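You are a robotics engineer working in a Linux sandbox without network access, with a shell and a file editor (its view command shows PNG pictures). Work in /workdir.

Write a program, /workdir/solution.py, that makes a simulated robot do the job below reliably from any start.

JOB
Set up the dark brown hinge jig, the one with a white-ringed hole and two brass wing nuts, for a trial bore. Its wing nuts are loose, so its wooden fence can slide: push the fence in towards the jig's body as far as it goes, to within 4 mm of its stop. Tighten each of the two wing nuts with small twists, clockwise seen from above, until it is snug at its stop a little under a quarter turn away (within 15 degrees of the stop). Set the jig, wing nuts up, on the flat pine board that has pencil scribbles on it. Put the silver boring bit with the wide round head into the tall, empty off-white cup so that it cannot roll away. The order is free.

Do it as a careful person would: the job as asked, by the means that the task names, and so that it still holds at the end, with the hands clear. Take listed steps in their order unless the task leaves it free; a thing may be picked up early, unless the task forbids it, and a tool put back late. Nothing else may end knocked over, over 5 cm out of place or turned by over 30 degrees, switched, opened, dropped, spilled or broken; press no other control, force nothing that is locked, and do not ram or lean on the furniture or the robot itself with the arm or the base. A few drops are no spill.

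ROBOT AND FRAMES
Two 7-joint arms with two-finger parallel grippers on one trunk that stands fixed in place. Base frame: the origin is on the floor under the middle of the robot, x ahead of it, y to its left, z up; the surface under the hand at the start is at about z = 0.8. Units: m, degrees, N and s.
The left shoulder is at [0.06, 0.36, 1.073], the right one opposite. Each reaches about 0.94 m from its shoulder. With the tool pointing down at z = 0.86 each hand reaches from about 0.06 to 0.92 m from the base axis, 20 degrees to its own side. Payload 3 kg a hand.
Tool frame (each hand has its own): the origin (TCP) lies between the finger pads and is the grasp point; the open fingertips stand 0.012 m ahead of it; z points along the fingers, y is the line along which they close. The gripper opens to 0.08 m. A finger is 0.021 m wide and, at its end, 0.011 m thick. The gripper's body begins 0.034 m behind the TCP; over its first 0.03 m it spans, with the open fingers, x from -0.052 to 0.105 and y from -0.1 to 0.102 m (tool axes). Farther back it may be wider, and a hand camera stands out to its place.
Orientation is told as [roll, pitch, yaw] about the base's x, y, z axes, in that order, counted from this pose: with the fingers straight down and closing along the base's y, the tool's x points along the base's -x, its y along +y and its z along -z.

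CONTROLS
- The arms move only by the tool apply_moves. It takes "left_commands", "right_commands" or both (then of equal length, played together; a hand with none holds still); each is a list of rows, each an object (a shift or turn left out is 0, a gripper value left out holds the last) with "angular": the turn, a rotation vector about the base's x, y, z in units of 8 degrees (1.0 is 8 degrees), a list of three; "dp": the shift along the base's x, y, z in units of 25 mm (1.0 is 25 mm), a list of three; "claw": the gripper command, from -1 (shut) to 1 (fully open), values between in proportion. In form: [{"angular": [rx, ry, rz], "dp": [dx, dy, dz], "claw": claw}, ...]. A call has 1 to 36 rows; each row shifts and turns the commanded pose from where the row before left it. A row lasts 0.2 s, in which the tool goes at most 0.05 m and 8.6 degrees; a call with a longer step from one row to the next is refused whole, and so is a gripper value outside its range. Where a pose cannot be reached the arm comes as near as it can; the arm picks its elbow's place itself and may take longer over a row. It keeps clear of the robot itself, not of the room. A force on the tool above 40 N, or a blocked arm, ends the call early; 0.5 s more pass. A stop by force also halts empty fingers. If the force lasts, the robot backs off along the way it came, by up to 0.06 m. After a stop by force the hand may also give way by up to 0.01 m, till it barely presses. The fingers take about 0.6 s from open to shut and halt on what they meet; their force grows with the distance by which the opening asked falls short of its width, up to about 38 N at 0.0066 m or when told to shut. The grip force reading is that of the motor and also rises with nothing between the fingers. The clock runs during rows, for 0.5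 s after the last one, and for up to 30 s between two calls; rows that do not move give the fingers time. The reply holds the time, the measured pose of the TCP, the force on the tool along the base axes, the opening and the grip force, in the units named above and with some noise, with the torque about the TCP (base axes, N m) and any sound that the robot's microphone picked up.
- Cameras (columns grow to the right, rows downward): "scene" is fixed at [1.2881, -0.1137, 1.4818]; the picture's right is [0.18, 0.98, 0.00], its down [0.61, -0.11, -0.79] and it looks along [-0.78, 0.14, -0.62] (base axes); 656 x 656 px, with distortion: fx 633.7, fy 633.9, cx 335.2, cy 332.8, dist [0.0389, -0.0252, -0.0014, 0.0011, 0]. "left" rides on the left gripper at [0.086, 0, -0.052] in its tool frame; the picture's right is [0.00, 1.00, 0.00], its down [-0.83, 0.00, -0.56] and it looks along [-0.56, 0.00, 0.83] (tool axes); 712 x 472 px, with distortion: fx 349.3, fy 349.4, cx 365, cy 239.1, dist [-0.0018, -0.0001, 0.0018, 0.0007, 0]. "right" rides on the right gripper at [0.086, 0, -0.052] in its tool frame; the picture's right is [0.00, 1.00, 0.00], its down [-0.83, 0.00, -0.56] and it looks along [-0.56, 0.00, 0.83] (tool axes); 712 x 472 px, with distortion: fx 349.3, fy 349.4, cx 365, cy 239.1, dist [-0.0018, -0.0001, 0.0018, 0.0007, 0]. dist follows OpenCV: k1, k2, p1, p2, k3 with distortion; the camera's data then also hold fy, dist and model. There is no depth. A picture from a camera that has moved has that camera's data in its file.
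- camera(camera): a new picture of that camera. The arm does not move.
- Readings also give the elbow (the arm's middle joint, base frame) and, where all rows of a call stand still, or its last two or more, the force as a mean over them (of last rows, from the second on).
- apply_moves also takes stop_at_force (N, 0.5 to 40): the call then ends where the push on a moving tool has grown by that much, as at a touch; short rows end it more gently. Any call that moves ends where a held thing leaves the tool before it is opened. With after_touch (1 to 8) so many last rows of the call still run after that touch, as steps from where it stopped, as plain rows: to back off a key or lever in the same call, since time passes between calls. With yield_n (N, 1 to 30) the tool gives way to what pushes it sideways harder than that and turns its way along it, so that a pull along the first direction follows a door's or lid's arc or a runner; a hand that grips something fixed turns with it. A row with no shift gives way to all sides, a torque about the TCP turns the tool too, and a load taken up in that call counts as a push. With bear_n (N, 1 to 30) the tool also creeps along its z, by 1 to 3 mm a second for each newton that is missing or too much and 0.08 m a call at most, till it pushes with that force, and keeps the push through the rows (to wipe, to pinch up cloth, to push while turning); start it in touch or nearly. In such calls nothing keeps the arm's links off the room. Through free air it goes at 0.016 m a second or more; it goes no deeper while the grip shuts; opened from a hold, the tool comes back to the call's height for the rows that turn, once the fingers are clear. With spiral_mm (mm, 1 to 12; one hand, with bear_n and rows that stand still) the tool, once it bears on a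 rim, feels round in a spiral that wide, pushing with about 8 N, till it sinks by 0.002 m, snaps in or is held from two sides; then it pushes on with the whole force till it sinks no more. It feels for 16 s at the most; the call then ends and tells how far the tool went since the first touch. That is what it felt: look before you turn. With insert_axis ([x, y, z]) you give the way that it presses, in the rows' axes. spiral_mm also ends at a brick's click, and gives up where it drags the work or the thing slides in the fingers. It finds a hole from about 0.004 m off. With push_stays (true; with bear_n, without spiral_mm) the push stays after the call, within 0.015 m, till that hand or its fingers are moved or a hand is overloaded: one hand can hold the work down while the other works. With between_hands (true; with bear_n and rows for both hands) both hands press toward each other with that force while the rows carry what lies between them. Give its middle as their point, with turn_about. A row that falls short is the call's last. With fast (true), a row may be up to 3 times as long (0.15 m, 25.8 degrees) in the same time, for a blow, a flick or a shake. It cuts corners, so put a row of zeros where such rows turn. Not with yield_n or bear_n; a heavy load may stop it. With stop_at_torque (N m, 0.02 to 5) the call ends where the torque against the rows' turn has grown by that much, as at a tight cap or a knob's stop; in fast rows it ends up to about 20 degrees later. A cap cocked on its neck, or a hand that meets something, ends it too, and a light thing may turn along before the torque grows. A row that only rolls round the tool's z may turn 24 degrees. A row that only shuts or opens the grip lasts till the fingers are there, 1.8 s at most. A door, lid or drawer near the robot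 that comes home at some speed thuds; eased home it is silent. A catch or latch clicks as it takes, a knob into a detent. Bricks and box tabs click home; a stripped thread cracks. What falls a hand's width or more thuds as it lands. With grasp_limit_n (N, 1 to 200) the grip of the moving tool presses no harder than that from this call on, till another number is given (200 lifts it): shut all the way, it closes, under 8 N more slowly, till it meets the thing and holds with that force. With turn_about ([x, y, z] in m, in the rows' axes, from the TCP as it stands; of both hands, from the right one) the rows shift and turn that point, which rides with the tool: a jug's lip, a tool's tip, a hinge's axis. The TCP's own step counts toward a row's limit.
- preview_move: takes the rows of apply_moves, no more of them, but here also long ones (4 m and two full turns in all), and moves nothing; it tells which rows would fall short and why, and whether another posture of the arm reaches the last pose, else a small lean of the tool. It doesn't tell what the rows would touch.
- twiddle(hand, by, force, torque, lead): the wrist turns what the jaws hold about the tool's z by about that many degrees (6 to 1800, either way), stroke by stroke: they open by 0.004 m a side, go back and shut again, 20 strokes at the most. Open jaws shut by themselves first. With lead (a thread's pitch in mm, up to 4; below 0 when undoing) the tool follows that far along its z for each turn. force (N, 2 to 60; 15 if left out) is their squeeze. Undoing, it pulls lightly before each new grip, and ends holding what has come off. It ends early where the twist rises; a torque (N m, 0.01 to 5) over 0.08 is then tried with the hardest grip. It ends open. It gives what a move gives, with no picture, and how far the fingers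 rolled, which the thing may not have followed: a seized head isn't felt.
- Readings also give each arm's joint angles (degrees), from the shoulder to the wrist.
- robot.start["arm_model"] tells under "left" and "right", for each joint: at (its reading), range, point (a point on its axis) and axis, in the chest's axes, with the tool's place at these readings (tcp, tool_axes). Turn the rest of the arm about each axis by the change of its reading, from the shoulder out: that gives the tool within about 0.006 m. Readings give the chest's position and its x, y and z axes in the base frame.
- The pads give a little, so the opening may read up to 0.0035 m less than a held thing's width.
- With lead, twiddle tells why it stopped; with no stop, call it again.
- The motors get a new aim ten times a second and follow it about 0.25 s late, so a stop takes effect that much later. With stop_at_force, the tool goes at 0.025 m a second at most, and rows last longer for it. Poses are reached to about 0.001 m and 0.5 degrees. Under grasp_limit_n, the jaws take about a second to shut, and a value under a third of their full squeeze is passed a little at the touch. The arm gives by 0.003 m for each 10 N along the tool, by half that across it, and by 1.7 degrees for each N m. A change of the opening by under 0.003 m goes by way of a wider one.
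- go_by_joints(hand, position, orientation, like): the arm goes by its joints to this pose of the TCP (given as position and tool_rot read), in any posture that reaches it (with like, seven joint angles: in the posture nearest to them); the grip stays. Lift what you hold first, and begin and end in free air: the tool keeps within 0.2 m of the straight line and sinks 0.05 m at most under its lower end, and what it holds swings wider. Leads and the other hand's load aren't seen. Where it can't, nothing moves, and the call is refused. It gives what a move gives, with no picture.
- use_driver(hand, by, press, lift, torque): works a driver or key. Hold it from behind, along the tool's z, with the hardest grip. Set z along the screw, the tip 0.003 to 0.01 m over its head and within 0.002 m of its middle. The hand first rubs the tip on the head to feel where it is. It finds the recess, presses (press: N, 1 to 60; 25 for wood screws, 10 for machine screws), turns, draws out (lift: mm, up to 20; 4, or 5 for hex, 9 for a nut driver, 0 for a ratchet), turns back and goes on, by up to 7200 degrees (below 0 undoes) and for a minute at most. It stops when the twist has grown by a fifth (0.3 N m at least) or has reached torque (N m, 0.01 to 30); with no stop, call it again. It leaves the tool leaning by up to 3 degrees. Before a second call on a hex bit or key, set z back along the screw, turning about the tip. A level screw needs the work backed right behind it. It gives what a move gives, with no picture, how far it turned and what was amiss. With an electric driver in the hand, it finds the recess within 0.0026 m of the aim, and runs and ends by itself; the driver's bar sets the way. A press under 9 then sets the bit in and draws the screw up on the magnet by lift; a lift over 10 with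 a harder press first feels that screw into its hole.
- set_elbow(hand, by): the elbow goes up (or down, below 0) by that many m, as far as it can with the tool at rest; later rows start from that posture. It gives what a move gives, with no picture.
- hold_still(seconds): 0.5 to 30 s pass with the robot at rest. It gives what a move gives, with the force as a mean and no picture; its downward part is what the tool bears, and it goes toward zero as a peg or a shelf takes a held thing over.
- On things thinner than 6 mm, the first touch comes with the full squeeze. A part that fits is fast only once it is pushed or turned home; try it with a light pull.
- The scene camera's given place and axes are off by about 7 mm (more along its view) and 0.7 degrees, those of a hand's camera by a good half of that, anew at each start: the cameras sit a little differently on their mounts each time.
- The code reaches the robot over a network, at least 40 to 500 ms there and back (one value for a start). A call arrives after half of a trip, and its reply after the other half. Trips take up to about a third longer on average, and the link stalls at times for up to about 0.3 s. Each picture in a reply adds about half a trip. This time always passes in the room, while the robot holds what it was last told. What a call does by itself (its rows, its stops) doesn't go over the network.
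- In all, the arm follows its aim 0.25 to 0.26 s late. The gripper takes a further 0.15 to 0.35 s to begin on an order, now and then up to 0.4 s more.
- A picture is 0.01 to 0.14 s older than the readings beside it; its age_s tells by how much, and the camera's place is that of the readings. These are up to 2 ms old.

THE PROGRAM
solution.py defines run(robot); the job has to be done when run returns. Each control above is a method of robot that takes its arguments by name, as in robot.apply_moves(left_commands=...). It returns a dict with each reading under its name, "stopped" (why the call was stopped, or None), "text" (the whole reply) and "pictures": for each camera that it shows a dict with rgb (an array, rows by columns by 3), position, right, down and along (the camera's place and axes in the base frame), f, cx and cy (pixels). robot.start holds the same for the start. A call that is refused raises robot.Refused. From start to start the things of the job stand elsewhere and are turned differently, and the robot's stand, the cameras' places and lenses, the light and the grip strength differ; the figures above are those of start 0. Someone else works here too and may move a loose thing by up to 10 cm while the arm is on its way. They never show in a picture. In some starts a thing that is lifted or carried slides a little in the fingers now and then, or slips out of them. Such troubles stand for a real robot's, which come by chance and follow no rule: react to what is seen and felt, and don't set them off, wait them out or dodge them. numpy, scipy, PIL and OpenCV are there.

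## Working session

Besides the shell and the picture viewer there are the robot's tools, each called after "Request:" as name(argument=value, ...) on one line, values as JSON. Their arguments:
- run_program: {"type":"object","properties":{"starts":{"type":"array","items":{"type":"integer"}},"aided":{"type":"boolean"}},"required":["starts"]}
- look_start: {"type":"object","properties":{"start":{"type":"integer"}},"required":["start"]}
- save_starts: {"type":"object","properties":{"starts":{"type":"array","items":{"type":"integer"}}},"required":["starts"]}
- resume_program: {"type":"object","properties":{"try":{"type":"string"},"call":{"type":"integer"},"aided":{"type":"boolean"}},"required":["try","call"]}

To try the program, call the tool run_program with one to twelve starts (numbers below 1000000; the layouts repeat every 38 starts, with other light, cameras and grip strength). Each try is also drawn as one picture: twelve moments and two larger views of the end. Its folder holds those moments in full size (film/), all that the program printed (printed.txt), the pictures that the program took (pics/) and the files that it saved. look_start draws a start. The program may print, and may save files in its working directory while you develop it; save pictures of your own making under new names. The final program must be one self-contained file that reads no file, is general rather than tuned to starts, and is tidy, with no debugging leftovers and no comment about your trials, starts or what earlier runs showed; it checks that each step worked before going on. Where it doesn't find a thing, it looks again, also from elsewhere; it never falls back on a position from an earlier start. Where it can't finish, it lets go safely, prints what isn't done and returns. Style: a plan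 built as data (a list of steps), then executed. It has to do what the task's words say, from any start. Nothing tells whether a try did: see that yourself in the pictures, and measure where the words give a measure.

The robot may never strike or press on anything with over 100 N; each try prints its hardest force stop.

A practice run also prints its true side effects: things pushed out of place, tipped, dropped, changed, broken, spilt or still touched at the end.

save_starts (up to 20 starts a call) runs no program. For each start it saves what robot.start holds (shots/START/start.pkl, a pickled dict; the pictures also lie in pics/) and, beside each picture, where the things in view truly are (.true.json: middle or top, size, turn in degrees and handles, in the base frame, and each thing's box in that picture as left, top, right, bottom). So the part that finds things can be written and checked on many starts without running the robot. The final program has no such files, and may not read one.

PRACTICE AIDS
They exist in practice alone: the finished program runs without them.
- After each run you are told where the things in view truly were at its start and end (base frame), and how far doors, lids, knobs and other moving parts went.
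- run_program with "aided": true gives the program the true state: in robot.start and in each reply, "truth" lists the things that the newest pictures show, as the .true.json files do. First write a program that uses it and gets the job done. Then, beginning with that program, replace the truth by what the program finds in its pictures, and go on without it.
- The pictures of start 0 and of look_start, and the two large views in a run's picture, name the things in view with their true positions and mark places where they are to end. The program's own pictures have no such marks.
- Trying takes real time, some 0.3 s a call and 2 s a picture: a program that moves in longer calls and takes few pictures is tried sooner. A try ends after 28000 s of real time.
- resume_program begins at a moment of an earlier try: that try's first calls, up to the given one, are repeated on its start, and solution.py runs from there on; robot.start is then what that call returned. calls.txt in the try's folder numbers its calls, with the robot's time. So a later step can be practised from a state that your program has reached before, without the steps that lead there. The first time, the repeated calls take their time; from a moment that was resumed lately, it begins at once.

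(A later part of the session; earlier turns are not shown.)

View /tmp/m.png

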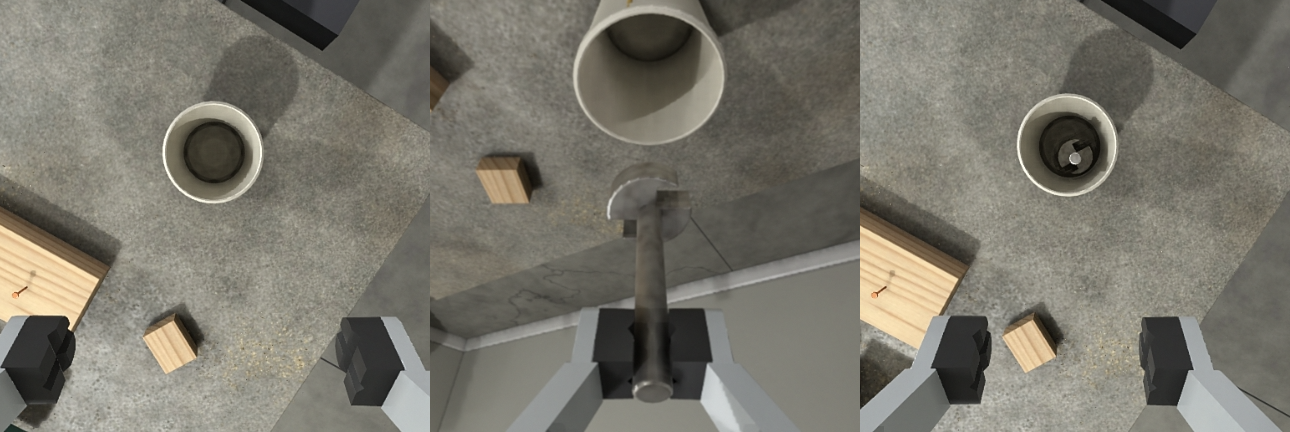

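Request:
run_program(starts=[328,329,330,331,332,333])

```text
start 328: the program ran to its end; ended at 637 s after 283 calls; force stops 0; side effects: none; picture: runs/045_start328/film.png
truly, at the start (base frame, m): jig fence middle [0.666, -0.092, 0.813], slid to 0.02 (shut 0.0, open 0.02); jig right wing cam middle [0.64, -0.164, 0.833], turned to 80.0 degrees (shut 0.0, open 80.0); jig left wing cam middle [0.733, -0.128, 0.833], turned to 80.0 degrees (shut 0.0, open 80.0); hinge boring jig middle [0.693, -0.163, 0.812], turned -159.0 degrees; pencil-marked pine board middle [0.518, -0.156, 0.809], turned -75.0 degrees; hinge cup bit middle [0.325, -0.206, 0.818], turned 11.0 degrees; mixing cup middle [0.497, 0.262, 0.845], turned -115.0 degrees; steel nail middle [0.615, 0.16, 0.846], slid to 0.0 (shut -0.012, open 0.02); sander switch middle [0.755, 0.259, 0.857], slid to 0.0 (shut 0.0, open 0.016); copper nail middle [0.615, 0.29, 0.846], slid to 0.0 (shut -0.012, open 0.02); pine block with nails middle [0.615, 0.22, 0.819], turned -90.0 degrees; cordless palm sander middle [0.79, 0.267, 0.855], turned -90.0 degrees; battery pack middle [0.79, 0.333, 0.866], turned -90.0 degrees; sander pad middle [0.79, 0.25, 0.808], turned to 0.0 degrees (shut 0.0, open 360.0); left long clamp screw handle middle [0.701, -0.268, 0.852], turned to 0.0 degrees (shut -3888.0, open 216.0); left long clamp clutch tab middle [0.739, -0.233, 0.853], turned to -0.0 degrees (shut 0.0, open 9.0)
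truly, at the end (base frame, m): jig fence middle [0.469, -0.166, 0.832], slid to 0.0 (shut 0.0, open 0.02); jig right wing cam middle [0.514, -0.209, 0.852], turned to 1.0 degrees (shut 0.0, open 80.0); jig left wing cam middle [0.498, -0.111, 0.852], turned to 2.0 degrees (shut 0.0, open 80.0); hinge boring jig middle [0.525, -0.157, 0.831], turned -81.0 degrees; pencil-marked pine board middle [0.518, -0.156, 0.809], turned -75.0 degrees; hinge cup bit middle [0.492, 0.264, 0.844], turned 160.0 degrees; mixing cup middle [0.497, 0.262, 0.845], turned -115.0 degrees
truly, parts that move: jig fence slides from 0 (shut) to 20 (open) mm: 20 at the start, -0 to 20 on the way, 0 at the end; jig right wing cam turns from 0 (shut) to 80 (open) degrees: 80 at the start, 1 to 80 on the way, 1 at the end; jig left wing cam turns from 0 (shut) to 80 (open) degrees: 80 at the start, 2 to 80 on the way, 2 at the end; steel nail slides from -12 (shut) to 20 (open) mm: 0 at the start, 0 to 0 on the way, 0 at the end; sander switch slides from 0 (shut) to 16 (open) mm: 0 at the start, 0 to 0 on the way, 0 at the end; copper nail slides from -12 (shut) to 20 (open) mm: 0 at the start, 0 to 0 on the way, 0 at the end; sander pad turns from 0 (shut) to 360 (open) degrees: 0 at the start, 0 to 0 on the way, 0 at the end; left long clamp screw handle turns from -3888 (shut) to 216 (open) degrees: 0 at the start, 0 to 0 on the way, 0 at the end
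Done: the boring bit is in the cup; the jig is on the board with its fence in; the first wing nut is snug; the second wing nut is snug.

start 329: the program ran to its end; ended at 539 s after 230 calls; force stops 0; side effects: none; picture: runs/045_start329/film.png
truly, at the start (base frame, m): jig fence middle [0.75, 0.159, 0.813], slid to 0.02 (shut 0.0, open 0.02); jig right wing cam middle [0.684, 0.122, 0.833], turned to 80.0 degrees (shut 0.0, open 80.0); jig left wing cam middle [0.778, 0.088, 0.833], turned to 80.0 degrees (shut 0.0, open 80.0); hinge boring jig middle [0.724, 0.087, 0.812], turned 160.0 degrees; pencil-marked pine board middle [0.367, -0.077, 0.809], turned 52.0 degrees; hinge cup bit middle [0.366, -0.484, 0.818], turned -89.0 degrees; mixing cup middle [0.415, 0.483, 0.845], turned -111.0 degrees; steel nail middle [0.565, 0.21, 0.846], slid to 0.0 (shut -0.012, open 0.02); left long clamp clutch tab middle [0.689, -0.183, 0.853], turned to -0.0 degrees (shut 0.0, open 9.0); left long clamp sliding jaw middle [0.703, -0.166, 0.853], slid to 0.8765 (shut 0.068, open 1.0); copper nail middle [0.565, 0.34, 0.846], slid to 0.0 (shut -0.012, open 0.02); left long clamp screw handle middle [0.651, -0.218, 0.852], turned to 0.0 degrees (shut -3888.0, open 216.0); sander switch middle [0.705, 0.309, 0.857], slid to 0.0 (shut 0.0, open 0.016); pine block with nails middle [0.565, 0.27, 0.819], turned -90.0 degrees; left long clamp swivel pad middle [0.758, -0.224, 0.852], slid to 0.0 (shut -0.027, open 0.002); cordless palm sander middle [0.74, 0.316, 0.855], turned -90.0 degrees
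truly, at the end (base frame, m): jig fence middle [0.331, -0.045, 0.832], slid to 0.0 (shut 0.0, open 0.02); jig right wing cam middle [0.322, -0.106, 0.852], turned to 3.2 degrees (shut 0.0, open 80.0); jig left wing cam middle [0.393, -0.037, 0.852], turned to 1.0 degrees (shut 0.0, open 80.0); hinge boring jig middle [0.371, -0.085, 0.831], turned -136.0 degrees; pencil-marked pine board middle [0.367, -0.077, 0.809], turned 52.0 degrees; hinge cup bit middle [0.418, 0.478, 0.844], turned -51.0 degrees; mixing cup middle [0.415, 0.483, 0.845], turned -111.0 degrees; battery pack middle [0.524, -0.856, 0.826], turned -90.0 degrees; pine scrap middle [0.59, -0.73, 0.809], turned -20.0 degrees
truly, parts that move: jig fence slides from 0 (shut) to 20 (open) mm: 20 at the start, -0 to 20 on the way, 0 at the end; jig right wing cam turns from 0 (shut) to 80 (open) degrees: 80 at the start, 3.2 to 80 on the way, 3.2 at the end; jig left wing cam turns from 0 (shut) to 80 (open) degrees: 80 at the start, 1 to 80 on the way, 1 at the end; steel nail slides from -12 (shut) to 20 (open) mm: 0 at the start, 0 to 0 on the way, 0 at the end; left long clamp clutch tab turns from 0 (shut) to 9 (open) degrees: -0 at the start, -0 to -0 on the way, -0 at the end; left long clamp sliding jaw slides from 68 (shut) to 1000 (open) mm: 876.5 at the start, 876.5 to 876.5 on the way, 876.5 at the end; copper nail slides from -12 (shut) to 20 (open) mm: 0 at the start, 0 to 0 on the way, 0 at the end; left long clamp screw handle turns from -3888 (shut) to 216 (open) degrees: 0 at the start, 0 to 0 on the way, 0 at the end
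Done: the boring bit is in the cup; the jig is on the board with its fence in; the first wing nut is snug; the second wing nut is snug.

start 330: the program ran to its end; ended at 644 s after 254 calls; force stops 0; side effects: none; picture: runs/045_start330/film.png
truly, at the start (base frame, m): jig fence middle [0.872, -0.035, 0.813], slid to 0.02 (shut 0.0, open 0.02); jig right wing cam middle [0.817, 0.017, 0.833], turned to 80.0 degrees (shut 0.0, open 80.0); jig left wing cam middle [0.813, -0.083, 0.833], turned to 80.0 degrees (shut 0.0, open 80.0); hinge boring jig middle [0.796, -0.032, 0.812], turned 88.0 degrees; pencil-marked pine board middle [0.356, -0.042, 0.809], turned -114.0 degrees; hinge cup bit middle [0.327, -0.518, 0.818], turned -167.0 degrees; mixing cup middle [0.402, 0.323, 0.845], turned -31.0 degrees; copper nail middle [0.615, 0.29, 0.846], slid to 0.0 (shut -0.012, open 0.02); steel nail middle [0.615, 0.16, 0.846], slid to 0.0 (shut -0.012, open 0.02); sander switch middle [0.755, 0.259, 0.857], slid to 0.0 (shut 0.0, open 0.016); pine block with nails middle [0.615, 0.22, 0.819], turned -90.0 degrees; battery pack middle [0.79, 0.333, 0.866], turned -90.0 degrees; cordless palm sander middle [0.79, 0.266, 0.855], turned -90.0 degrees; sander pad middle [0.79, 0.25, 0.808], turned to 0.0 degrees (shut 0.0, open 360.0); pine scrap middle [0.61, 0.45, 0.809], turned -120.0 degrees; left long clamp screw handle middle [0.701, -0.268, 0.852], turned to 0.0 degrees (shut -3888.0, open 216.0)
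truly, at the end (base frame, m): jig fence middle [0.403, -0.064, 0.832], slid to 0.0 (shut 0.0, open 0.02); jig right wing cam middle [0.396, -0.002, 0.852], turned to 2.8 degrees (shut 0.0, open 80.0); jig left wing cam middle [0.346, -0.089, 0.852], turned to 0.7 degrees (shut 0.0, open 80.0); hinge boring jig middle [0.355, -0.036, 0.831], turned 60.0 degrees; pencil-marked pine board middle [0.356, -0.042, 0.809], turned -114.0 degrees; hinge cup bit middle [0.399, 0.317, 0.844], turned -115.0 degrees; mixing cup middle [0.402, 0.323, 0.845], turned -31.0 degrees
truly, parts that move: jig fence slides from 0 (shut) to 20 (open) mm: 20 at the start, -0 to 20 on the way, 0 at the end; jig right wing cam turns from 0 (shut) to 80 (open) degrees: 80 at the start, 2.8 to 80 on the way, 2.8 at the end; jig left wing cam turns from 0 (shut) to 80 (open) degrees: 80 at the start, 0.7 to 80 on the way, 0.7 at the end; copper nail slides from -12 (shut) to 20 (open) mm: 0 at the start, 0 to 0 on the way, 0 at the end; steel nail slides from -12 (shut) to 20 (open) mm: 0 at the start, 0 to 0 on the way, 0 at the end; sander switch slides from 0 (shut) to 16 (open) mm: 0 at the start, 0 to 0 on the way, 0 at the end; sander pad turns from 0 (shut) to 360 (open) degrees: 0 at the start, 0 to 0 on the way, 0 at the end; left long clamp screw handle turns from -3888 (shut) to 216 (open) degrees: 0 at the start, 0 to 0 on the way, 0 at the end
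Setback: the boring bit slipped out of the right hand.
Done: the boring bit is in the cup; the jig is on the board with its fence in; the first wing nut is snug; the second wing nut is snug.

start 331: the program ran to its end; ended at 623 s after 250 calls; force stops 0; side effects: none; picture: runs/045_start331/film.png
truly, at the start (base frame, m): jig fence middle [0.878, 0.375, 0.813], slid to 0.02 (shut 0.0, open 0.02); jig right wing cam middle [0.82, 0.325, 0.833], turned to 80.0 degrees (shut 0.0, open 80.0); jig left wing cam middle [0.919, 0.311, 0.833], turned to 80.0 degrees (shut 0.0, open 80.0); hinge boring jig middle [0.867, 0.299, 0.812], turned 172.0 degrees; pencil-marked pine board middle [0.425, -0.013, 0.809], turned -97.0 degrees; hinge cup bit middle [0.258, -0.173, 0.818], turned -38.0 degrees; mixing cup middle [0.367, 0.574, 0.845], turned -65.0 degrees; steel nail middle [0.565, 0.41, 0.846], slid to 0.0 (shut -0.012, open 0.02); copper nail middle [0.565, 0.54, 0.846], slid to 0.0 (shut -0.012, open 0.02); pine block with nails middle [0.565, 0.47, 0.819], turned -90.0 degrees; left long clamp screw handle middle [0.651, -0.018, 0.852], turned to 0.0 degrees (shut -3888.0, open 216.0); left long clamp clutch tab middle [0.689, 0.017, 0.853], turned to -0.0 degrees (shut 0.0, open 9.0); sander switch middle [0.705, 0.509, 0.857], slid to 0.0 (shut 0.0, open 0.016); left long clamp sliding jaw middle [0.704, 0.034, 0.853], slid to 0.8765 (shut 0.068, open 1.0); cordless palm sander middle [0.74, 0.516, 0.855], turned -90.0 degrees; left long clamp swivel pad middle [0.758, -0.024, 0.852], slid to 0.0 (shut -0.027, open 0.002)
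truly, at the end (base frame, m): jig fence middle [0.376, -0.003, 0.832], slid to 0.0 (shut 0.0, open 0.02); jig right wing cam middle [0.4, -0.06, 0.852], turned to 2.1 degrees (shut 0.0, open 80.0); jig left wing cam middle [0.424, 0.037, 0.852], turned to 2.2 degrees (shut 0.0, open 80.0); hinge boring jig middle [0.43, -0.016, 0.831], turned -104.0 degrees; pencil-marked pine board middle [0.425, -0.013, 0.809], turned -97.0 degrees; hinge cup bit middle [0.367, 0.568, 0.844], turned -73.0 degrees; mixing cup middle [0.367, 0.574, 0.845], turned -65.0 degrees; battery pack middle [0.524, -0.656, 0.826], turned -90.0 degrees; brass screw middle [0.555, -0.84, 0.85], turned to 0.0 degrees (shut -1800.0, open 2520.0); pine scrap middle [0.56, 0.7, 0.809], turned -120.0 degrees; copper nail middle [0.565, 0.54, 0.846], slid to 0.0 (shut -0.012, open 0.02); driver trigger middle [0.624, -0.672, 0.826], slid to -0.0 (shut 0.0, open 0.008); cordless driver middle [0.618, -0.66, 0.826], turned -90.0 degrees; pine block with screws middle [0.555, -0.9, 0.819], turned -90.0 degrees
truly, parts that move: jig fence slides from 0 (shut) to 20 (open) mm: 20 at the start, -0 to 20 on the way, 0 at the end; jig right wing cam turns from 0 (shut) to 80 (open) degrees: 80 at the start, 2.1 to 80 on the way, 2.1 at the end; jig left wing cam turns from 0 (shut) to 80 (open) degrees: 80 at the start, 2.2 to 80 on the way, 2.2 at the end; steel nail slides from -12 (shut) to 20 (open) mm: 0 at the start, 0 to 0 on the way, 0 at the end; copper nail slides from -12 (shut) to 20 (open) mm: 0 at the start, 0 to 0 on the way, 0 at the end; left long clamp screw handle turns from -3888 (shut) to 216 (open) degrees: 0 at the start, 0 to 0 on the way, 0 at the end; left long clamp clutch tab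 turns from 0 (shut) to 9 (open) degrees: -0 at the start, -0 to -0 on the way, -0 at the end; sander switch slides from 0 (shut) to 16 (open) mm: 0 at the start, 0 to 0 on the way, 0 at the end
Done: the boring bit is in the cup; the jig is on the board with its fence in; the first wing nut is snug; the second wing nut is snug.

start 332: the program ran to its end; ended at 627 s after 270 calls; force stops 0; side effects: none; picture: runs/045_start332/film.png
truly, at the start (base frame, m): jig fence middle [0.822, -0.046, 0.813], slid to 0.02 (shut 0.0, open 0.02); jig right wing cam middle [0.747, -0.056, 0.833], turned to 80.0 degrees (shut 0.0, open 80.0); jig left wing cam middle [0.822, -0.122, 0.833], turned to 80.0 degrees (shut 0.0, open 80.0); hinge boring jig middle [0.772, -0.103, 0.812], turned 139.0 degrees; pencil-marked pine board middle [0.459, -0.296, 0.809], turned -6.0 degrees; hinge cup bit middle [0.256, -0.652, 0.818], turned -128.0 degrees; mixing cup middle [0.344, -0.127, 0.845], turned 105.0 degrees; left long clamp screw handle middle [0.651, -0.418, 0.852], turned to 0.0 degrees (shut -3888.0, open 216.0); left long clamp clutch tab middle [0.689, -0.383, 0.853], turned to -0.0 degrees (shut 0.0, open 9.0)
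truly, at the end (base frame, m): jig fence middle [0.458, -0.245, 0.832], slid to 0.0 (shut 0.0, open 0.02); jig right wing cam middle [0.401, -0.27, 0.852], turned to 2.2 degrees (shut 0.0, open 80.0); jig left wing cam middle [0.498, -0.293, 0.852], turned to 2.3 degrees (shut 0.0, open 80.0); hinge boring jig middle [0.445, -0.3, 0.831], turned 167.0 degrees; pencil-marked pine board middle [0.459, -0.296, 0.809], turned -6.0 degrees; hinge cup bit middle [0.348, -0.123, 0.844], turned 41.0 degrees; mixing cup middle [0.344, -0.127, 0.845], turned 105.0 degrees; right long clamp screw handle middle [0.656, -0.727, 0.852], turned to -0.0 degrees (shut -3024.0, open 1080.0)
truly, parts that move: jig fence slides from 0 (shut) to 20 (open) mm: 20 at the start, -0 to 20 on the way, 0 at the end; jig right wing cam turns from 0 (shut) to 80 (open) degrees: 80 at the start, 2.2 to 80 on the way, 2.2 at the end; jig left wing cam turns from 0 (shut) to 80 (open) degrees: 80 at the start, 2.3 to 80 on the way, 2.3 at the end; left long clamp screw handle turns from -3888 (shut) to 216 (open) degrees: 0 at the start, 0 to 0 on the way, 0 at the end; left long clamp clutch tab turns from 0 (shut) to 9 (open) degrees: -0 at the start, -0 to -0 on the way, -0 at the end; right long clamp screw handle turns from -3024 (shut) to 1080 (open) degrees: -0 at the start, -0 to -0 on the way, -0 at the end; copper nail slides from -12 (shut) to 20 (open) mm: 0 at the start, 0 to 0 on the way, 0 at the end; steel nail slides from -12 (shut) to 20 (open) mm: 0 at the start, 0 to 0 on the way, 0 at the end
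Setback: the fingers are 0 mm apart, so they do not hold the boring bit.
Done: the boring bit is in the cup; the jig is on the board with its fence in; the first wing nut is snug; the second wing nut is snug.

start 333: the program ran to its end; ended at 650 s after 284 calls; force stops 0; side effects: none; picture: runs/045_start333/film.png
truly, at the start (base frame, m): jig fence middle [0.825, 0.011, 0.813], slid to 0.02 (shut 0.0, open 0.02); jig right wing cam middle [0.899, -0.007, 0.833], turned to 80.0 degrees (shut 0.0, open 80.0); jig left wing cam middle [0.852, 0.082, 0.833], turned to 80.0 degrees (shut 0.0, open 80.0); hinge boring jig middle [0.892, 0.047, 0.812], turned -62.0 degrees; pencil-marked pine board middle [0.446, 0.088, 0.809], turned -85.0 degrees; hinge cup bit middle [0.252, -0.234, 0.818], turned 63.0 degrees; mixing cup middle [0.379, 0.4, 0.845], turned -8.0 degrees; copper nail middle [0.565, 0.34, 0.846], slid to 0.0 (shut -0.012, open 0.02); steel nail middle [0.565, 0.21, 0.846], slid to 0.0 (shut -0.012, open 0.02); sander switch middle [0.705, 0.309, 0.857], slid to 0.0 (shut 0.0, open 0.016); pine block with nails middle [0.565, 0.27, 0.819], turned -90.0 degrees; battery pack middle [0.74, 0.383, 0.866], turned -90.0 degrees; cordless palm sander middle [0.74, 0.316, 0.855], turned -90.0 degrees; left long clamp screw handle middle [0.651, -0.218, 0.852], turned to 0.0 degrees (shut -3888.0, open 216.0); pine scrap middle [0.56, 0.5, 0.809], turned -120.0 degrees; left long clamp clutch tab middle [0.689, -0.183, 0.853], turned to -0.0 degrees (shut 0.0, open 9.0)
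truly, at the end (base frame, m): jig fence middle [0.399, 0.088, 0.832], slid to 0.0 (shut 0.0, open 0.02); jig right wing cam middle [0.432, 0.035, 0.852], turned to 3.7 degrees (shut 0.0, open 80.0); jig left wing cam middle [0.441, 0.134, 0.852], turned to 3.6 degrees (shut 0.0, open 80.0); hinge boring jig middle [0.455, 0.083, 0.831], turned -95.0 degrees; pencil-marked pine board middle [0.446, 0.088, 0.809], turned -85.0 degrees; hinge cup bit middle [0.377, 0.394, 0.844], turned -115.0 degrees; mixing cup middle [0.379, 0.4, 0.845], turned -8.0 degrees; battery pack middle [0.524, -0.856, 0.826], turned -90.0 degrees; pine scrap middle [0.59, -0.73, 0.809], turned -20.0 degrees
truly, parts that move: jig fence slides from 0 (shut) to 20 (open) mm: 20 at the start, -0 to 20 on the way, 0 at the end; jig right wing cam turns from 0 (shut) to 80 (open) degrees: 80 at the start, 3.7 to 80 on the way, 3.7 at the end; jig left wing cam turns from 0 (shut) to 80 (open) degrees: 80 at the start, 3.6 to 80 on the way, 3.6 at the end; copper nail slides from -12 (shut) to 20 (open) mm: 0 at the start, 0 to 0 on the way, 0 at the end; steel nail slides from -12 (shut) to 20 (open) mm: 0 at the start, 0 to 0 on the way, 0 at the end; sander switch slides from 0 (shut) to 16 (open) mm: 0 at the start, 0 to 0 on the way, 0 at the end; left long clamp screw handle turns from -3888 (shut) to 216 (open) degrees: 0 at the start, 0 to 0 on the way, 0 at the end; left long clamp clutch tab turns from 0 (shut) to 9 (open) degrees: -0 at the start, -0 to -0 on the way, -0 at the end
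Setback: the boring bit slipped out of the left hand.
Setback: the hinge jig slipped out of the left hand.
Done: the boring bit is in the cup; the jig is on the board with its fence in; the first wing nut is snug; the second wing nut is snug.
```

Request:
run_program(starts=[334,335,336,337,338])

```text
start 334: the program ran to its end; ended at 476 s after 227 calls; force stops 0; side effects: none; picture: runs/046_start334/film.png
truly, at the start (base frame, m): jig fence middle [0.615, 0.094, 0.813], slid to 0.02 (shut 0.0, open 0.02); jig right wing cam middle [0.656, 0.03, 0.833], turned to 80.0 degrees (shut 0.0, open 80.0); jig left wing cam middle [0.684, 0.126, 0.833], turned to 80.0 degrees (shut 0.0, open 80.0); hinge boring jig middle [0.688, 0.072, 0.812], turned -107.0 degrees; pencil-marked pine board middle [0.364, -0.105, 0.809], turned 108.0 degrees; hinge cup bit middle [0.507, -0.072, 0.818], turned 118.0 degrees; mixing cup middle [0.317, 0.464, 0.845], turned 65.0 degrees; left long clamp screw handle middle [0.701, -0.168, 0.852], turned to 0.0 degrees (shut -3888.0, open 216.0); left long clamp clutch tab middle [0.739, -0.133, 0.853], turned to -0.0 degrees (shut 0.0, open 9.0); left long clamp sliding jaw middle [0.754, -0.116, 0.853], slid to 0.8765 (shut 0.068, open 1.0); copper nail middle [0.615, 0.39, 0.846], slid to 0.0 (shut -0.012, open 0.02); steel nail middle [0.615, 0.26, 0.846], slid to 0.0 (shut -0.012, open 0.02); left long clamp swivel pad middle [0.808, -0.174, 0.852], slid to 0.0 (shut -0.027, open 0.002); sander switch middle [0.755, 0.359, 0.857], slid to 0.0 (shut 0.0, open 0.016); pine block with nails middle [0.615, 0.32, 0.819], turned -90.0 degrees; battery pack middle [0.79, 0.433, 0.866], turned -90.0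 degrees
truly, at the end (base frame, m): jig fence middle [0.415, -0.088, 0.832], slid to 0.0 (shut 0.0, open 0.02); jig right wing cam middle [0.369, -0.046, 0.852], turned to 1.2 degrees (shut 0.0, open 80.0); jig left wing cam middle [0.389, -0.144, 0.852], turned to 2.6 degrees (shut 0.0, open 80.0); hinge boring jig middle [0.36, -0.099, 0.831], turned 102.0 degrees; pencil-marked pine board middle [0.364, -0.105, 0.809], turned 108.0 degrees; hinge cup bit middle [0.31, 0.466, 0.844], turned 128.0 degrees; mixing cup middle [0.317, 0.464, 0.845], turned 65.0 degrees; battery pack middle [0.574, -0.806, 0.826], turned -90.0 degrees
truly, parts that move: jig fence slides from 0 (shut) to 20 (open) mm: 20 at the start, -0 to 20 on the way, 0 at the end; jig right wing cam turns from 0 (shut) to 80 (open) degrees: 80 at the start, 1.2 to 80 on the way, 1.2 at the end; jig left wing cam turns from 0 (shut) to 80 (open) degrees: 80 at the start, 2.6 to 80 on the way, 2.6 at the end; left long clamp screw handle turns from -3888 (shut) to 216 (open) degrees: 0 at the start, 0 to 0 on the way, 0 at the end; left long clamp clutch tab turns from 0 (shut) to 9 (open) degrees: -0 at the start, -0 to -0 on the way, -0 at the end; left long clamp sliding jaw slides from 68 (shut) to 1000 (open) mm: 876.5 at the start, 876.5 to 876.5 on the way, 876.5 at the end; copper nail slides from -12 (shut) to 20 (open) mm: 0 at the start, 0 to 0 on the way, 0 at the end; steel nail slides from -12 (shut) to 20 (open) mm: 0 at the start, 0 to 0 on the way, 0 at the end
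Done: the boring bit is in the cup; the jig is on the board with its fence in; the first wing nut is snug; the second wing nut is snug.

start 335: the program ran to its end; ended at 495 s after 229 calls; force stops 0; side effects: none; picture: runs/046_start335/film.png
truly, at the start (base frame, m): jig fence middle [0.846, 0.155, 0.813], slid to 0.02 (shut 0.0, open 0.02); jig right wing cam middle [0.8, 0.094, 0.833], turned to 80.0 degrees (shut 0.0, open 80.0); jig left wing cam middle [0.9, 0.102, 0.833], turned to 80.0 degrees (shut 0.0, open 80.0); hinge boring jig middle [0.852, 0.079, 0.812], turned -176.0 degrees; pencil-marked pine board middle [0.325, -0.013, 0.809], turned 26.0 degrees; hinge cup bit middle [0.388, -0.229, 0.818], turned -73.0 degrees; mixing cup middle [0.261, 0.232, 0.845], turned 69.0 degrees; left long clamp screw handle middle [0.651, -0.218, 0.852], turned to 0.0 degrees (shut -3888.0, open 216.0); left long clamp clutch tab middle [0.689, -0.183, 0.853], turned to -0.0 degrees (shut 0.0, open 9.0); left long clamp sliding jaw middle [0.703, -0.166, 0.853], slid to 0.8765 (shut 0.068, open 1.0); left long clamp swivel pad middle [0.758, -0.224, 0.852], slid to 0.0 (shut -0.027, open 0.002); copper nail middle [0.565, 0.34, 0.846], slid to 0.0 (shut -0.012, open 0.02); corner block middle [0.834, -0.234, 0.838], turned -90.0 degrees; sander switch middle [0.705, 0.309, 0.857], slid to 0.0 (shut 0.0, open 0.016); battery pack middle [0.74, 0.383, 0.866], turned -90.0 degrees; steel nail middle [0.565, 0.21, 0.846], slid to 0.0 (shut -0.012, open 0.02)
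truly, at the end (base frame, m): jig fence middle [0.307, 0.04, 0.832], slid to 0.0 (shut 0.0, open 0.02); jig right wing cam middle [0.273, -0.012, 0.852], turned to 0.4 degrees (shut 0.0, open 80.0); jig left wing cam middle [0.367, 0.022, 0.852], turned to 2.9 degrees (shut 0.0, open 80.0); hinge boring jig middle [0.326, -0.013, 0.831], turned -160.0 degrees; pencil-marked pine board middle [0.325, -0.013, 0.809], turned 26.0 degrees; hinge cup bit middle [0.259, 0.227, 0.844], turned -128.0 degrees; mixing cup middle [0.261, 0.232, 0.845], turned 69.0 degrees; battery pack middle [0.524, -0.856, 0.826], turned -90.0 degrees; pine scrap middle [0.59, -0.73, 0.809], turned -20.0 degrees
truly, parts that move: jig fence slides from 0 (shut) to 20 (open) mm: 20 at the start, -0 to 20 on the way, 0 at the end; jig right wing cam turns from 0 (shut) to 80 (open) degrees: 80 at the start, 0.4 to 80 on the way, 0.4 at the end; jig left wing cam turns from 0 (shut) to 80 (open) degrees: 80 at the start, 2.9 to 80 on the way, 2.9 at the end; left long clamp screw handle turns from -3888 (shut) to 216 (open) degrees: 0 at the start, 0 to 0 on the way, 0 at the end; left long clamp clutch tab turns from 0 (shut) to 9 (open) degrees: -0 at the start, -0 to -0 on the way, -0 at the end; left long clamp sliding jaw slides from 68 (shut) to 1000 (open) mm: 876.5 at the start, 876.5 to 876.5 on the way, 876.5 at the end; left long clamp swivel pad slides from -27 (shut) to 2 (open) mm: 0 at the start, 0 to 0 on the way, 0 at the end; copper nail slides from -12 (shut) to 20 (open) mm: 0 at the start, 0 to 0 on the way, 0 at the end
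Done: the boring bit is in the cup; the jig is on the board with its fence in; the first wing nut is snug; the second wing nut is snug.

start 336: the program ran to its end; ended at 447 s after 210 calls; force stops 0; side effects: none; picture: runs/046_start336/film.png
truly, at the start (base frame, m): jig fence middle [0.704, -0.111, 0.813], slid to 0.02 (shut 0.0, open 0.02); jig right wing cam middle [0.712, -0.187, 0.833], turned to 80.0 degrees (shut 0.0, open 80.0); jig left wing cam middle [0.78, -0.113, 0.833], turned to 80.0 degrees (shut 0.0, open 80.0); hinge boring jig middle [0.76, -0.162, 0.812], turned -132.0 degrees; pencil-marked pine board middle [0.566, 0.037, 0.809], turned -82.0 degrees; hinge cup bit middle [0.609, -0.201, 0.818], turned 163.0 degrees; mixing cup middle [0.41, 0.197, 0.845], turned -168.0 degrees; copper nail middle [0.715, 0.19, 0.846], slid to 0.0 (shut -0.012, open 0.02); steel nail middle [0.715, 0.06, 0.846], slid to 0.0 (shut -0.012, open 0.02); pine block with nails middle [0.715, 0.12, 0.819], turned -90.0 degrees; pine scrap middle [0.71, 0.35, 0.809], turned -120.0 degrees; sander switch middle [0.855, 0.159, 0.857], slid to 0.0 (shut 0.0, open 0.016); battery pack middle [0.89, 0.233, 0.866], turned -90.0 degrees; cordless palm sander middle [0.89, 0.167, 0.855], turned -90.0 degrees
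truly, at the end (base frame, m): jig fence middle [0.519, 0.038, 0.832], slid to 0.0 (shut 0.0, open 0.02); jig right wing cam middle [0.553, -0.014, 0.852], turned to 4.1 degrees (shut 0.0, open 80.0); jig left wing cam middle [0.559, 0.085, 0.852], turned to 3.9 degrees (shut 0.0, open 80.0); hinge boring jig middle [0.575, 0.034, 0.831], turned -93.0 degrees; pencil-marked pine board middle [0.566, 0.037, 0.809], turned -82.0 degrees; hinge cup bit middle [0.403, 0.194, 0.844], turned -168.0 degrees; mixing cup middle [0.41, 0.197, 0.845], turned -168.0 degrees
truly, parts that move: jig fence slides from 0 (shut) to 20 (open) mm: 20 at the start, -0 to 20 on the way, 0 at the end; jig right wing cam turns from 0 (shut) to 80 (open) degrees: 80 at the start, 4.1 to 80 on the way, 4.1 at the end; jig left wing cam turns from 0 (shut) to 80 (open) degrees: 80 at the start, 3.9 to 80 on the way, 3.9 at the end; copper nail slides from -12 (shut) to 20 (open) mm: 0 at the start, 0 to 0 on the way, 0 at the end; steel nail slides from -12 (shut) to 20 (open) mm: 0 at the start, 0 to 0 on the way, 0 at the end; sander switch slides from 0 (shut) to 16 (open) mm: 0 at the start, 0 to 0 on the way, 0 at the end; sander pad turns from 0 (shut) to 360 (open) degrees: 0 at the start, 0 to 0 on the way, 0 at the end; left long clamp sliding jaw slides from 68 (shut) to 1000 (open) mm: 876.5 at the start, 876.5 to 876.5 on the way, 876.5 at the end
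Done: the boring bit is in the cup; the jig is on the board with its fence in; the first wing nut is snug; the second wing nut is snug.

start 337: the program ran to its end; ended at 618 s after 274 calls; force stops 0; side effects: none; picture: runs/046_start337/film.png
truly, at the start (base frame, m): jig fence middle [0.921, 0.309, 0.813], slid to 0.02 (shut 0.0, open 0.02); jig right wing cam middle [0.867, 0.256, 0.833], turned to 80.0 degrees (shut 0.0, open 80.0); jig left wing cam middle [0.967, 0.248, 0.833], turned to 80.0 degrees (shut 0.0, open 80.0); hinge boring jig middle [0.915, 0.233, 0.812], turned 176.0 degrees; pencil-marked pine board middle [0.388, -0.065, 0.809], turned 146.0 degrees; hinge cup bit middle [0.378, -0.364, 0.818], turned 35.0 degrees; mixing cup middle [0.388, 0.618, 0.845], turned 140.0 degrees; left long clamp screw handle middle [0.651, -0.118, 0.852], turned to 0.0 degrees (shut -3888.0, open 216.0); left long clamp clutch tab middle [0.689, -0.083, 0.853], turned to -0.0 degrees (shut 0.0, open 9.0); left long clamp sliding jaw middle [0.704, -0.066, 0.853], slid to 0.8765 (shut 0.068, open 1.0); left long clamp swivel pad middle [0.758, -0.124, 0.852], slid to 0.0 (shut -0.027, open 0.002); copper nail middle [0.565, 0.44, 0.846], slid to 0.0 (shut -0.012, open 0.02); steel nail middle [0.565, 0.31, 0.846], slid to 0.0 (shut -0.012, open 0.02); pine block with nails middle [0.565, 0.37, 0.819], turned -90.0 degrees; sander switch middle [0.705, 0.409, 0.857], slid to 0.0 (shut 0.0, open 0.016); corner block middle [0.834, -0.134, 0.838], turned -90.0 degrees
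truly, at the end (base frame, m): jig fence middle [0.423, -0.025, 0.832], slid to 0.0 (shut 0.0, open 0.02); jig right wing cam middle [0.361, -0.019, 0.852], turned to 4.1 degrees (shut 0.0, open 80.0); jig left wing cam middle [0.434, -0.087, 0.852], turned to 2.6 degrees (shut 0.0, open 80.0); hinge boring jig middle [0.385, -0.067, 0.831], turned 137.0 degrees; pencil-marked pine board middle [0.388, -0.065, 0.809], turned 146.0 degrees; hinge cup bit middle [0.385, 0.614, 0.844], turned -123.0 degrees; mixing cup middle [0.388, 0.618, 0.845], turned 139.0 degrees; battery pack middle [0.525, -0.756, 0.826], turned -90.0 degrees; pine scrap middle [0.56, 0.6, 0.809], turned -120.0 degrees; pine scrap middle [0.59, -0.63, 0.809], turned -20.0 degrees; driver trigger middle [0.625, -0.772, 0.826], slid to -0.0 (shut 0.0, open 0.008); brass screw middle [0.555, -0.94, 0.85], turned to 0.0 degrees (shut -1800.0, open 2520.0); cordless driver middle [0.618, -0.76, 0.826], turned -90.0 degrees
truly, parts that move: jig fence slides from 0 (shut) to 20 (open) mm: 20 at the start, -0 to 20 on the way, 0 at the end; jig right wing cam turns from 0 (shut) to 80 (open) degrees: 80 at the start, 4.1 to 80 on the way, 4.1 at the end; jig left wing cam turns from 0 (shut) to 80 (open) degrees: 80 at the start, 2.6 to 80 on the way, 2.6 at the end; left long clamp screw handle turns from -3888 (shut) to 216 (open) degrees: 0 at the start, 0 to 0 on the way, 0 at the end; left long clamp clutch tab turns from 0 (shut) to 9 (open) degrees: -0 at the start, -0 to -0 on the way, -0 at the end; left long clamp sliding jaw slides from 68 (shut) to 1000 (open) mm: 876.5 at the start, 876.5 to 876.5 on the way, 876.5 at the end; left long clamp swivel pad slides from -27 (shut) to 2 (open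) mm: 0 at the start, 0 to 0 on the way, 0 at the end; copper nail slides from -12 (shut) to 20 (open) mm: 0 at the start, 0 to 0 on the way, 0 at the end
Setback: the boring bit slipped out of the right hand.
Setback: the boring bit slipped out of the right hand.
Done: the boring bit is in the cup; the jig is on the board with its fence in; the first wing nut is snug; the second wing nut is snug.

start 338: the program ran to its end; ended at 528 s after 239 calls; force stops 0; side effects: none; picture: runs/046_start338/film.png
truly, at the start (base frame, m): jig fence middle [0.762, -0.029, 0.813], slid to 0.02 (shut 0.0, open 0.02); jig right wing cam middle [0.687, -0.043, 0.833], turned to 80.0 degrees (shut 0.0, open 80.0); jig left wing cam middle [0.766, -0.105, 0.833], turned to 80.0 degrees (shut 0.0, open 80.0); hinge boring jig middle [0.715, -0.089, 0.812], turned 142.0 degrees; pencil-marked pine board middle [0.317, 0.073, 0.809], turned -63.0 degrees; hinge cup bit middle [0.446, -0.351, 0.818], turned 147.0 degrees; mixing cup middle [0.304, 0.279, 0.845], turned 0.0 degrees; steel nail middle [0.565, 0.11, 0.846], slid to 0.0 (shut -0.012, open 0.02); copper nail middle [0.565, 0.24, 0.846], slid to 0.0 (shut -0.012, open 0.02); sander switch middle [0.705, 0.209, 0.857], slid to 0.0 (shut 0.0, open 0.016); pine block with nails middle [0.565, 0.17, 0.819], turned -90.0 degrees; cordless palm sander middle [0.74, 0.217, 0.855], turned -90.0 degrees; battery pack middle [0.74, 0.283, 0.866], turned -90.0 degrees; left long clamp screw handle middle [0.651, -0.318, 0.852], turned to 0.0 degrees (shut -3888.0, open 216.0); left long clamp clutch tab middle [0.689, -0.283, 0.853], turned to -0.0 degrees (shut 0.0, open 9.0); left long clamp sliding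 jaw middle [0.704, -0.266, 0.853], slid to 0.8765 (shut 0.068, open 1.0)
truly, at the end (base frame, m): jig fence middle [0.27, 0.054, 0.832], slid to 0.0 (shut 0.0, open 0.02); jig right wing cam middle [0.322, 0.021, 0.852], turned to -0.0 degrees (shut 0.0, open 80.0); jig left wing cam middle [0.287, 0.114, 0.852], turned to 3.3 degrees (shut 0.0, open 80.0); hinge boring jig middle [0.322, 0.074, 0.831], turned -69.0 degrees; pencil-marked pine board middle [0.317, 0.073, 0.809], turned -63.0 degrees; hinge cup bit middle [0.303, 0.273, 0.844], turned -109.0 degrees; mixing cup middle [0.304, 0.279, 0.845], turned 0.0 degrees; right long clamp screw handle middle [0.656, -0.627, 0.852], turned to -0.0 degrees (shut -3024.0, open 1080.0); pine scrap middle [0.59, -0.83, 0.809], turned -20.0 degrees
truly, parts that move: jig fence slides from 0 (shut) to 20 (open) mm: 20 at the start, -0 to 20 on the way, 0 at the end; jig right wing cam turns from 0 (shut) to 80 (open) degrees: 80 at the start, -0 to 80 on the way, -0 at the end; jig left wing cam turns from 0 (shut) to 80 (open) degrees: 80 at the start, 3.3 to 80 on the way, 3.3 at the end; steel nail slides from -12 (shut) to 20 (open) mm: 0 at the start, 0 to 0 on the way, 0 at the end; copper nail slides from -12 (shut) to 20 (open) mm: 0 at the start, 0 to 0 on the way, 0 at the end; sander switch slides from 0 (shut) to 16 (open) mm: 0 at the start, 0 to 0 on the way, 0 at the end; left long clamp screw handle turns from -3888 (shut) to 216 (open) degrees: 0 at the start, 0 to 0 on the way, 0 at the end; left long clamp clutch tab turns from 0 (shut) to 9 (open) degrees: -0 at the start, -0 to -0 on the way, -0 at the end
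Setback: the hinge jig slipped out of the right hand.
Done: the boring bit is in the cup; the jig is on the board with its fence in; the first wing nut is snug; the second wing nut is snug.
```

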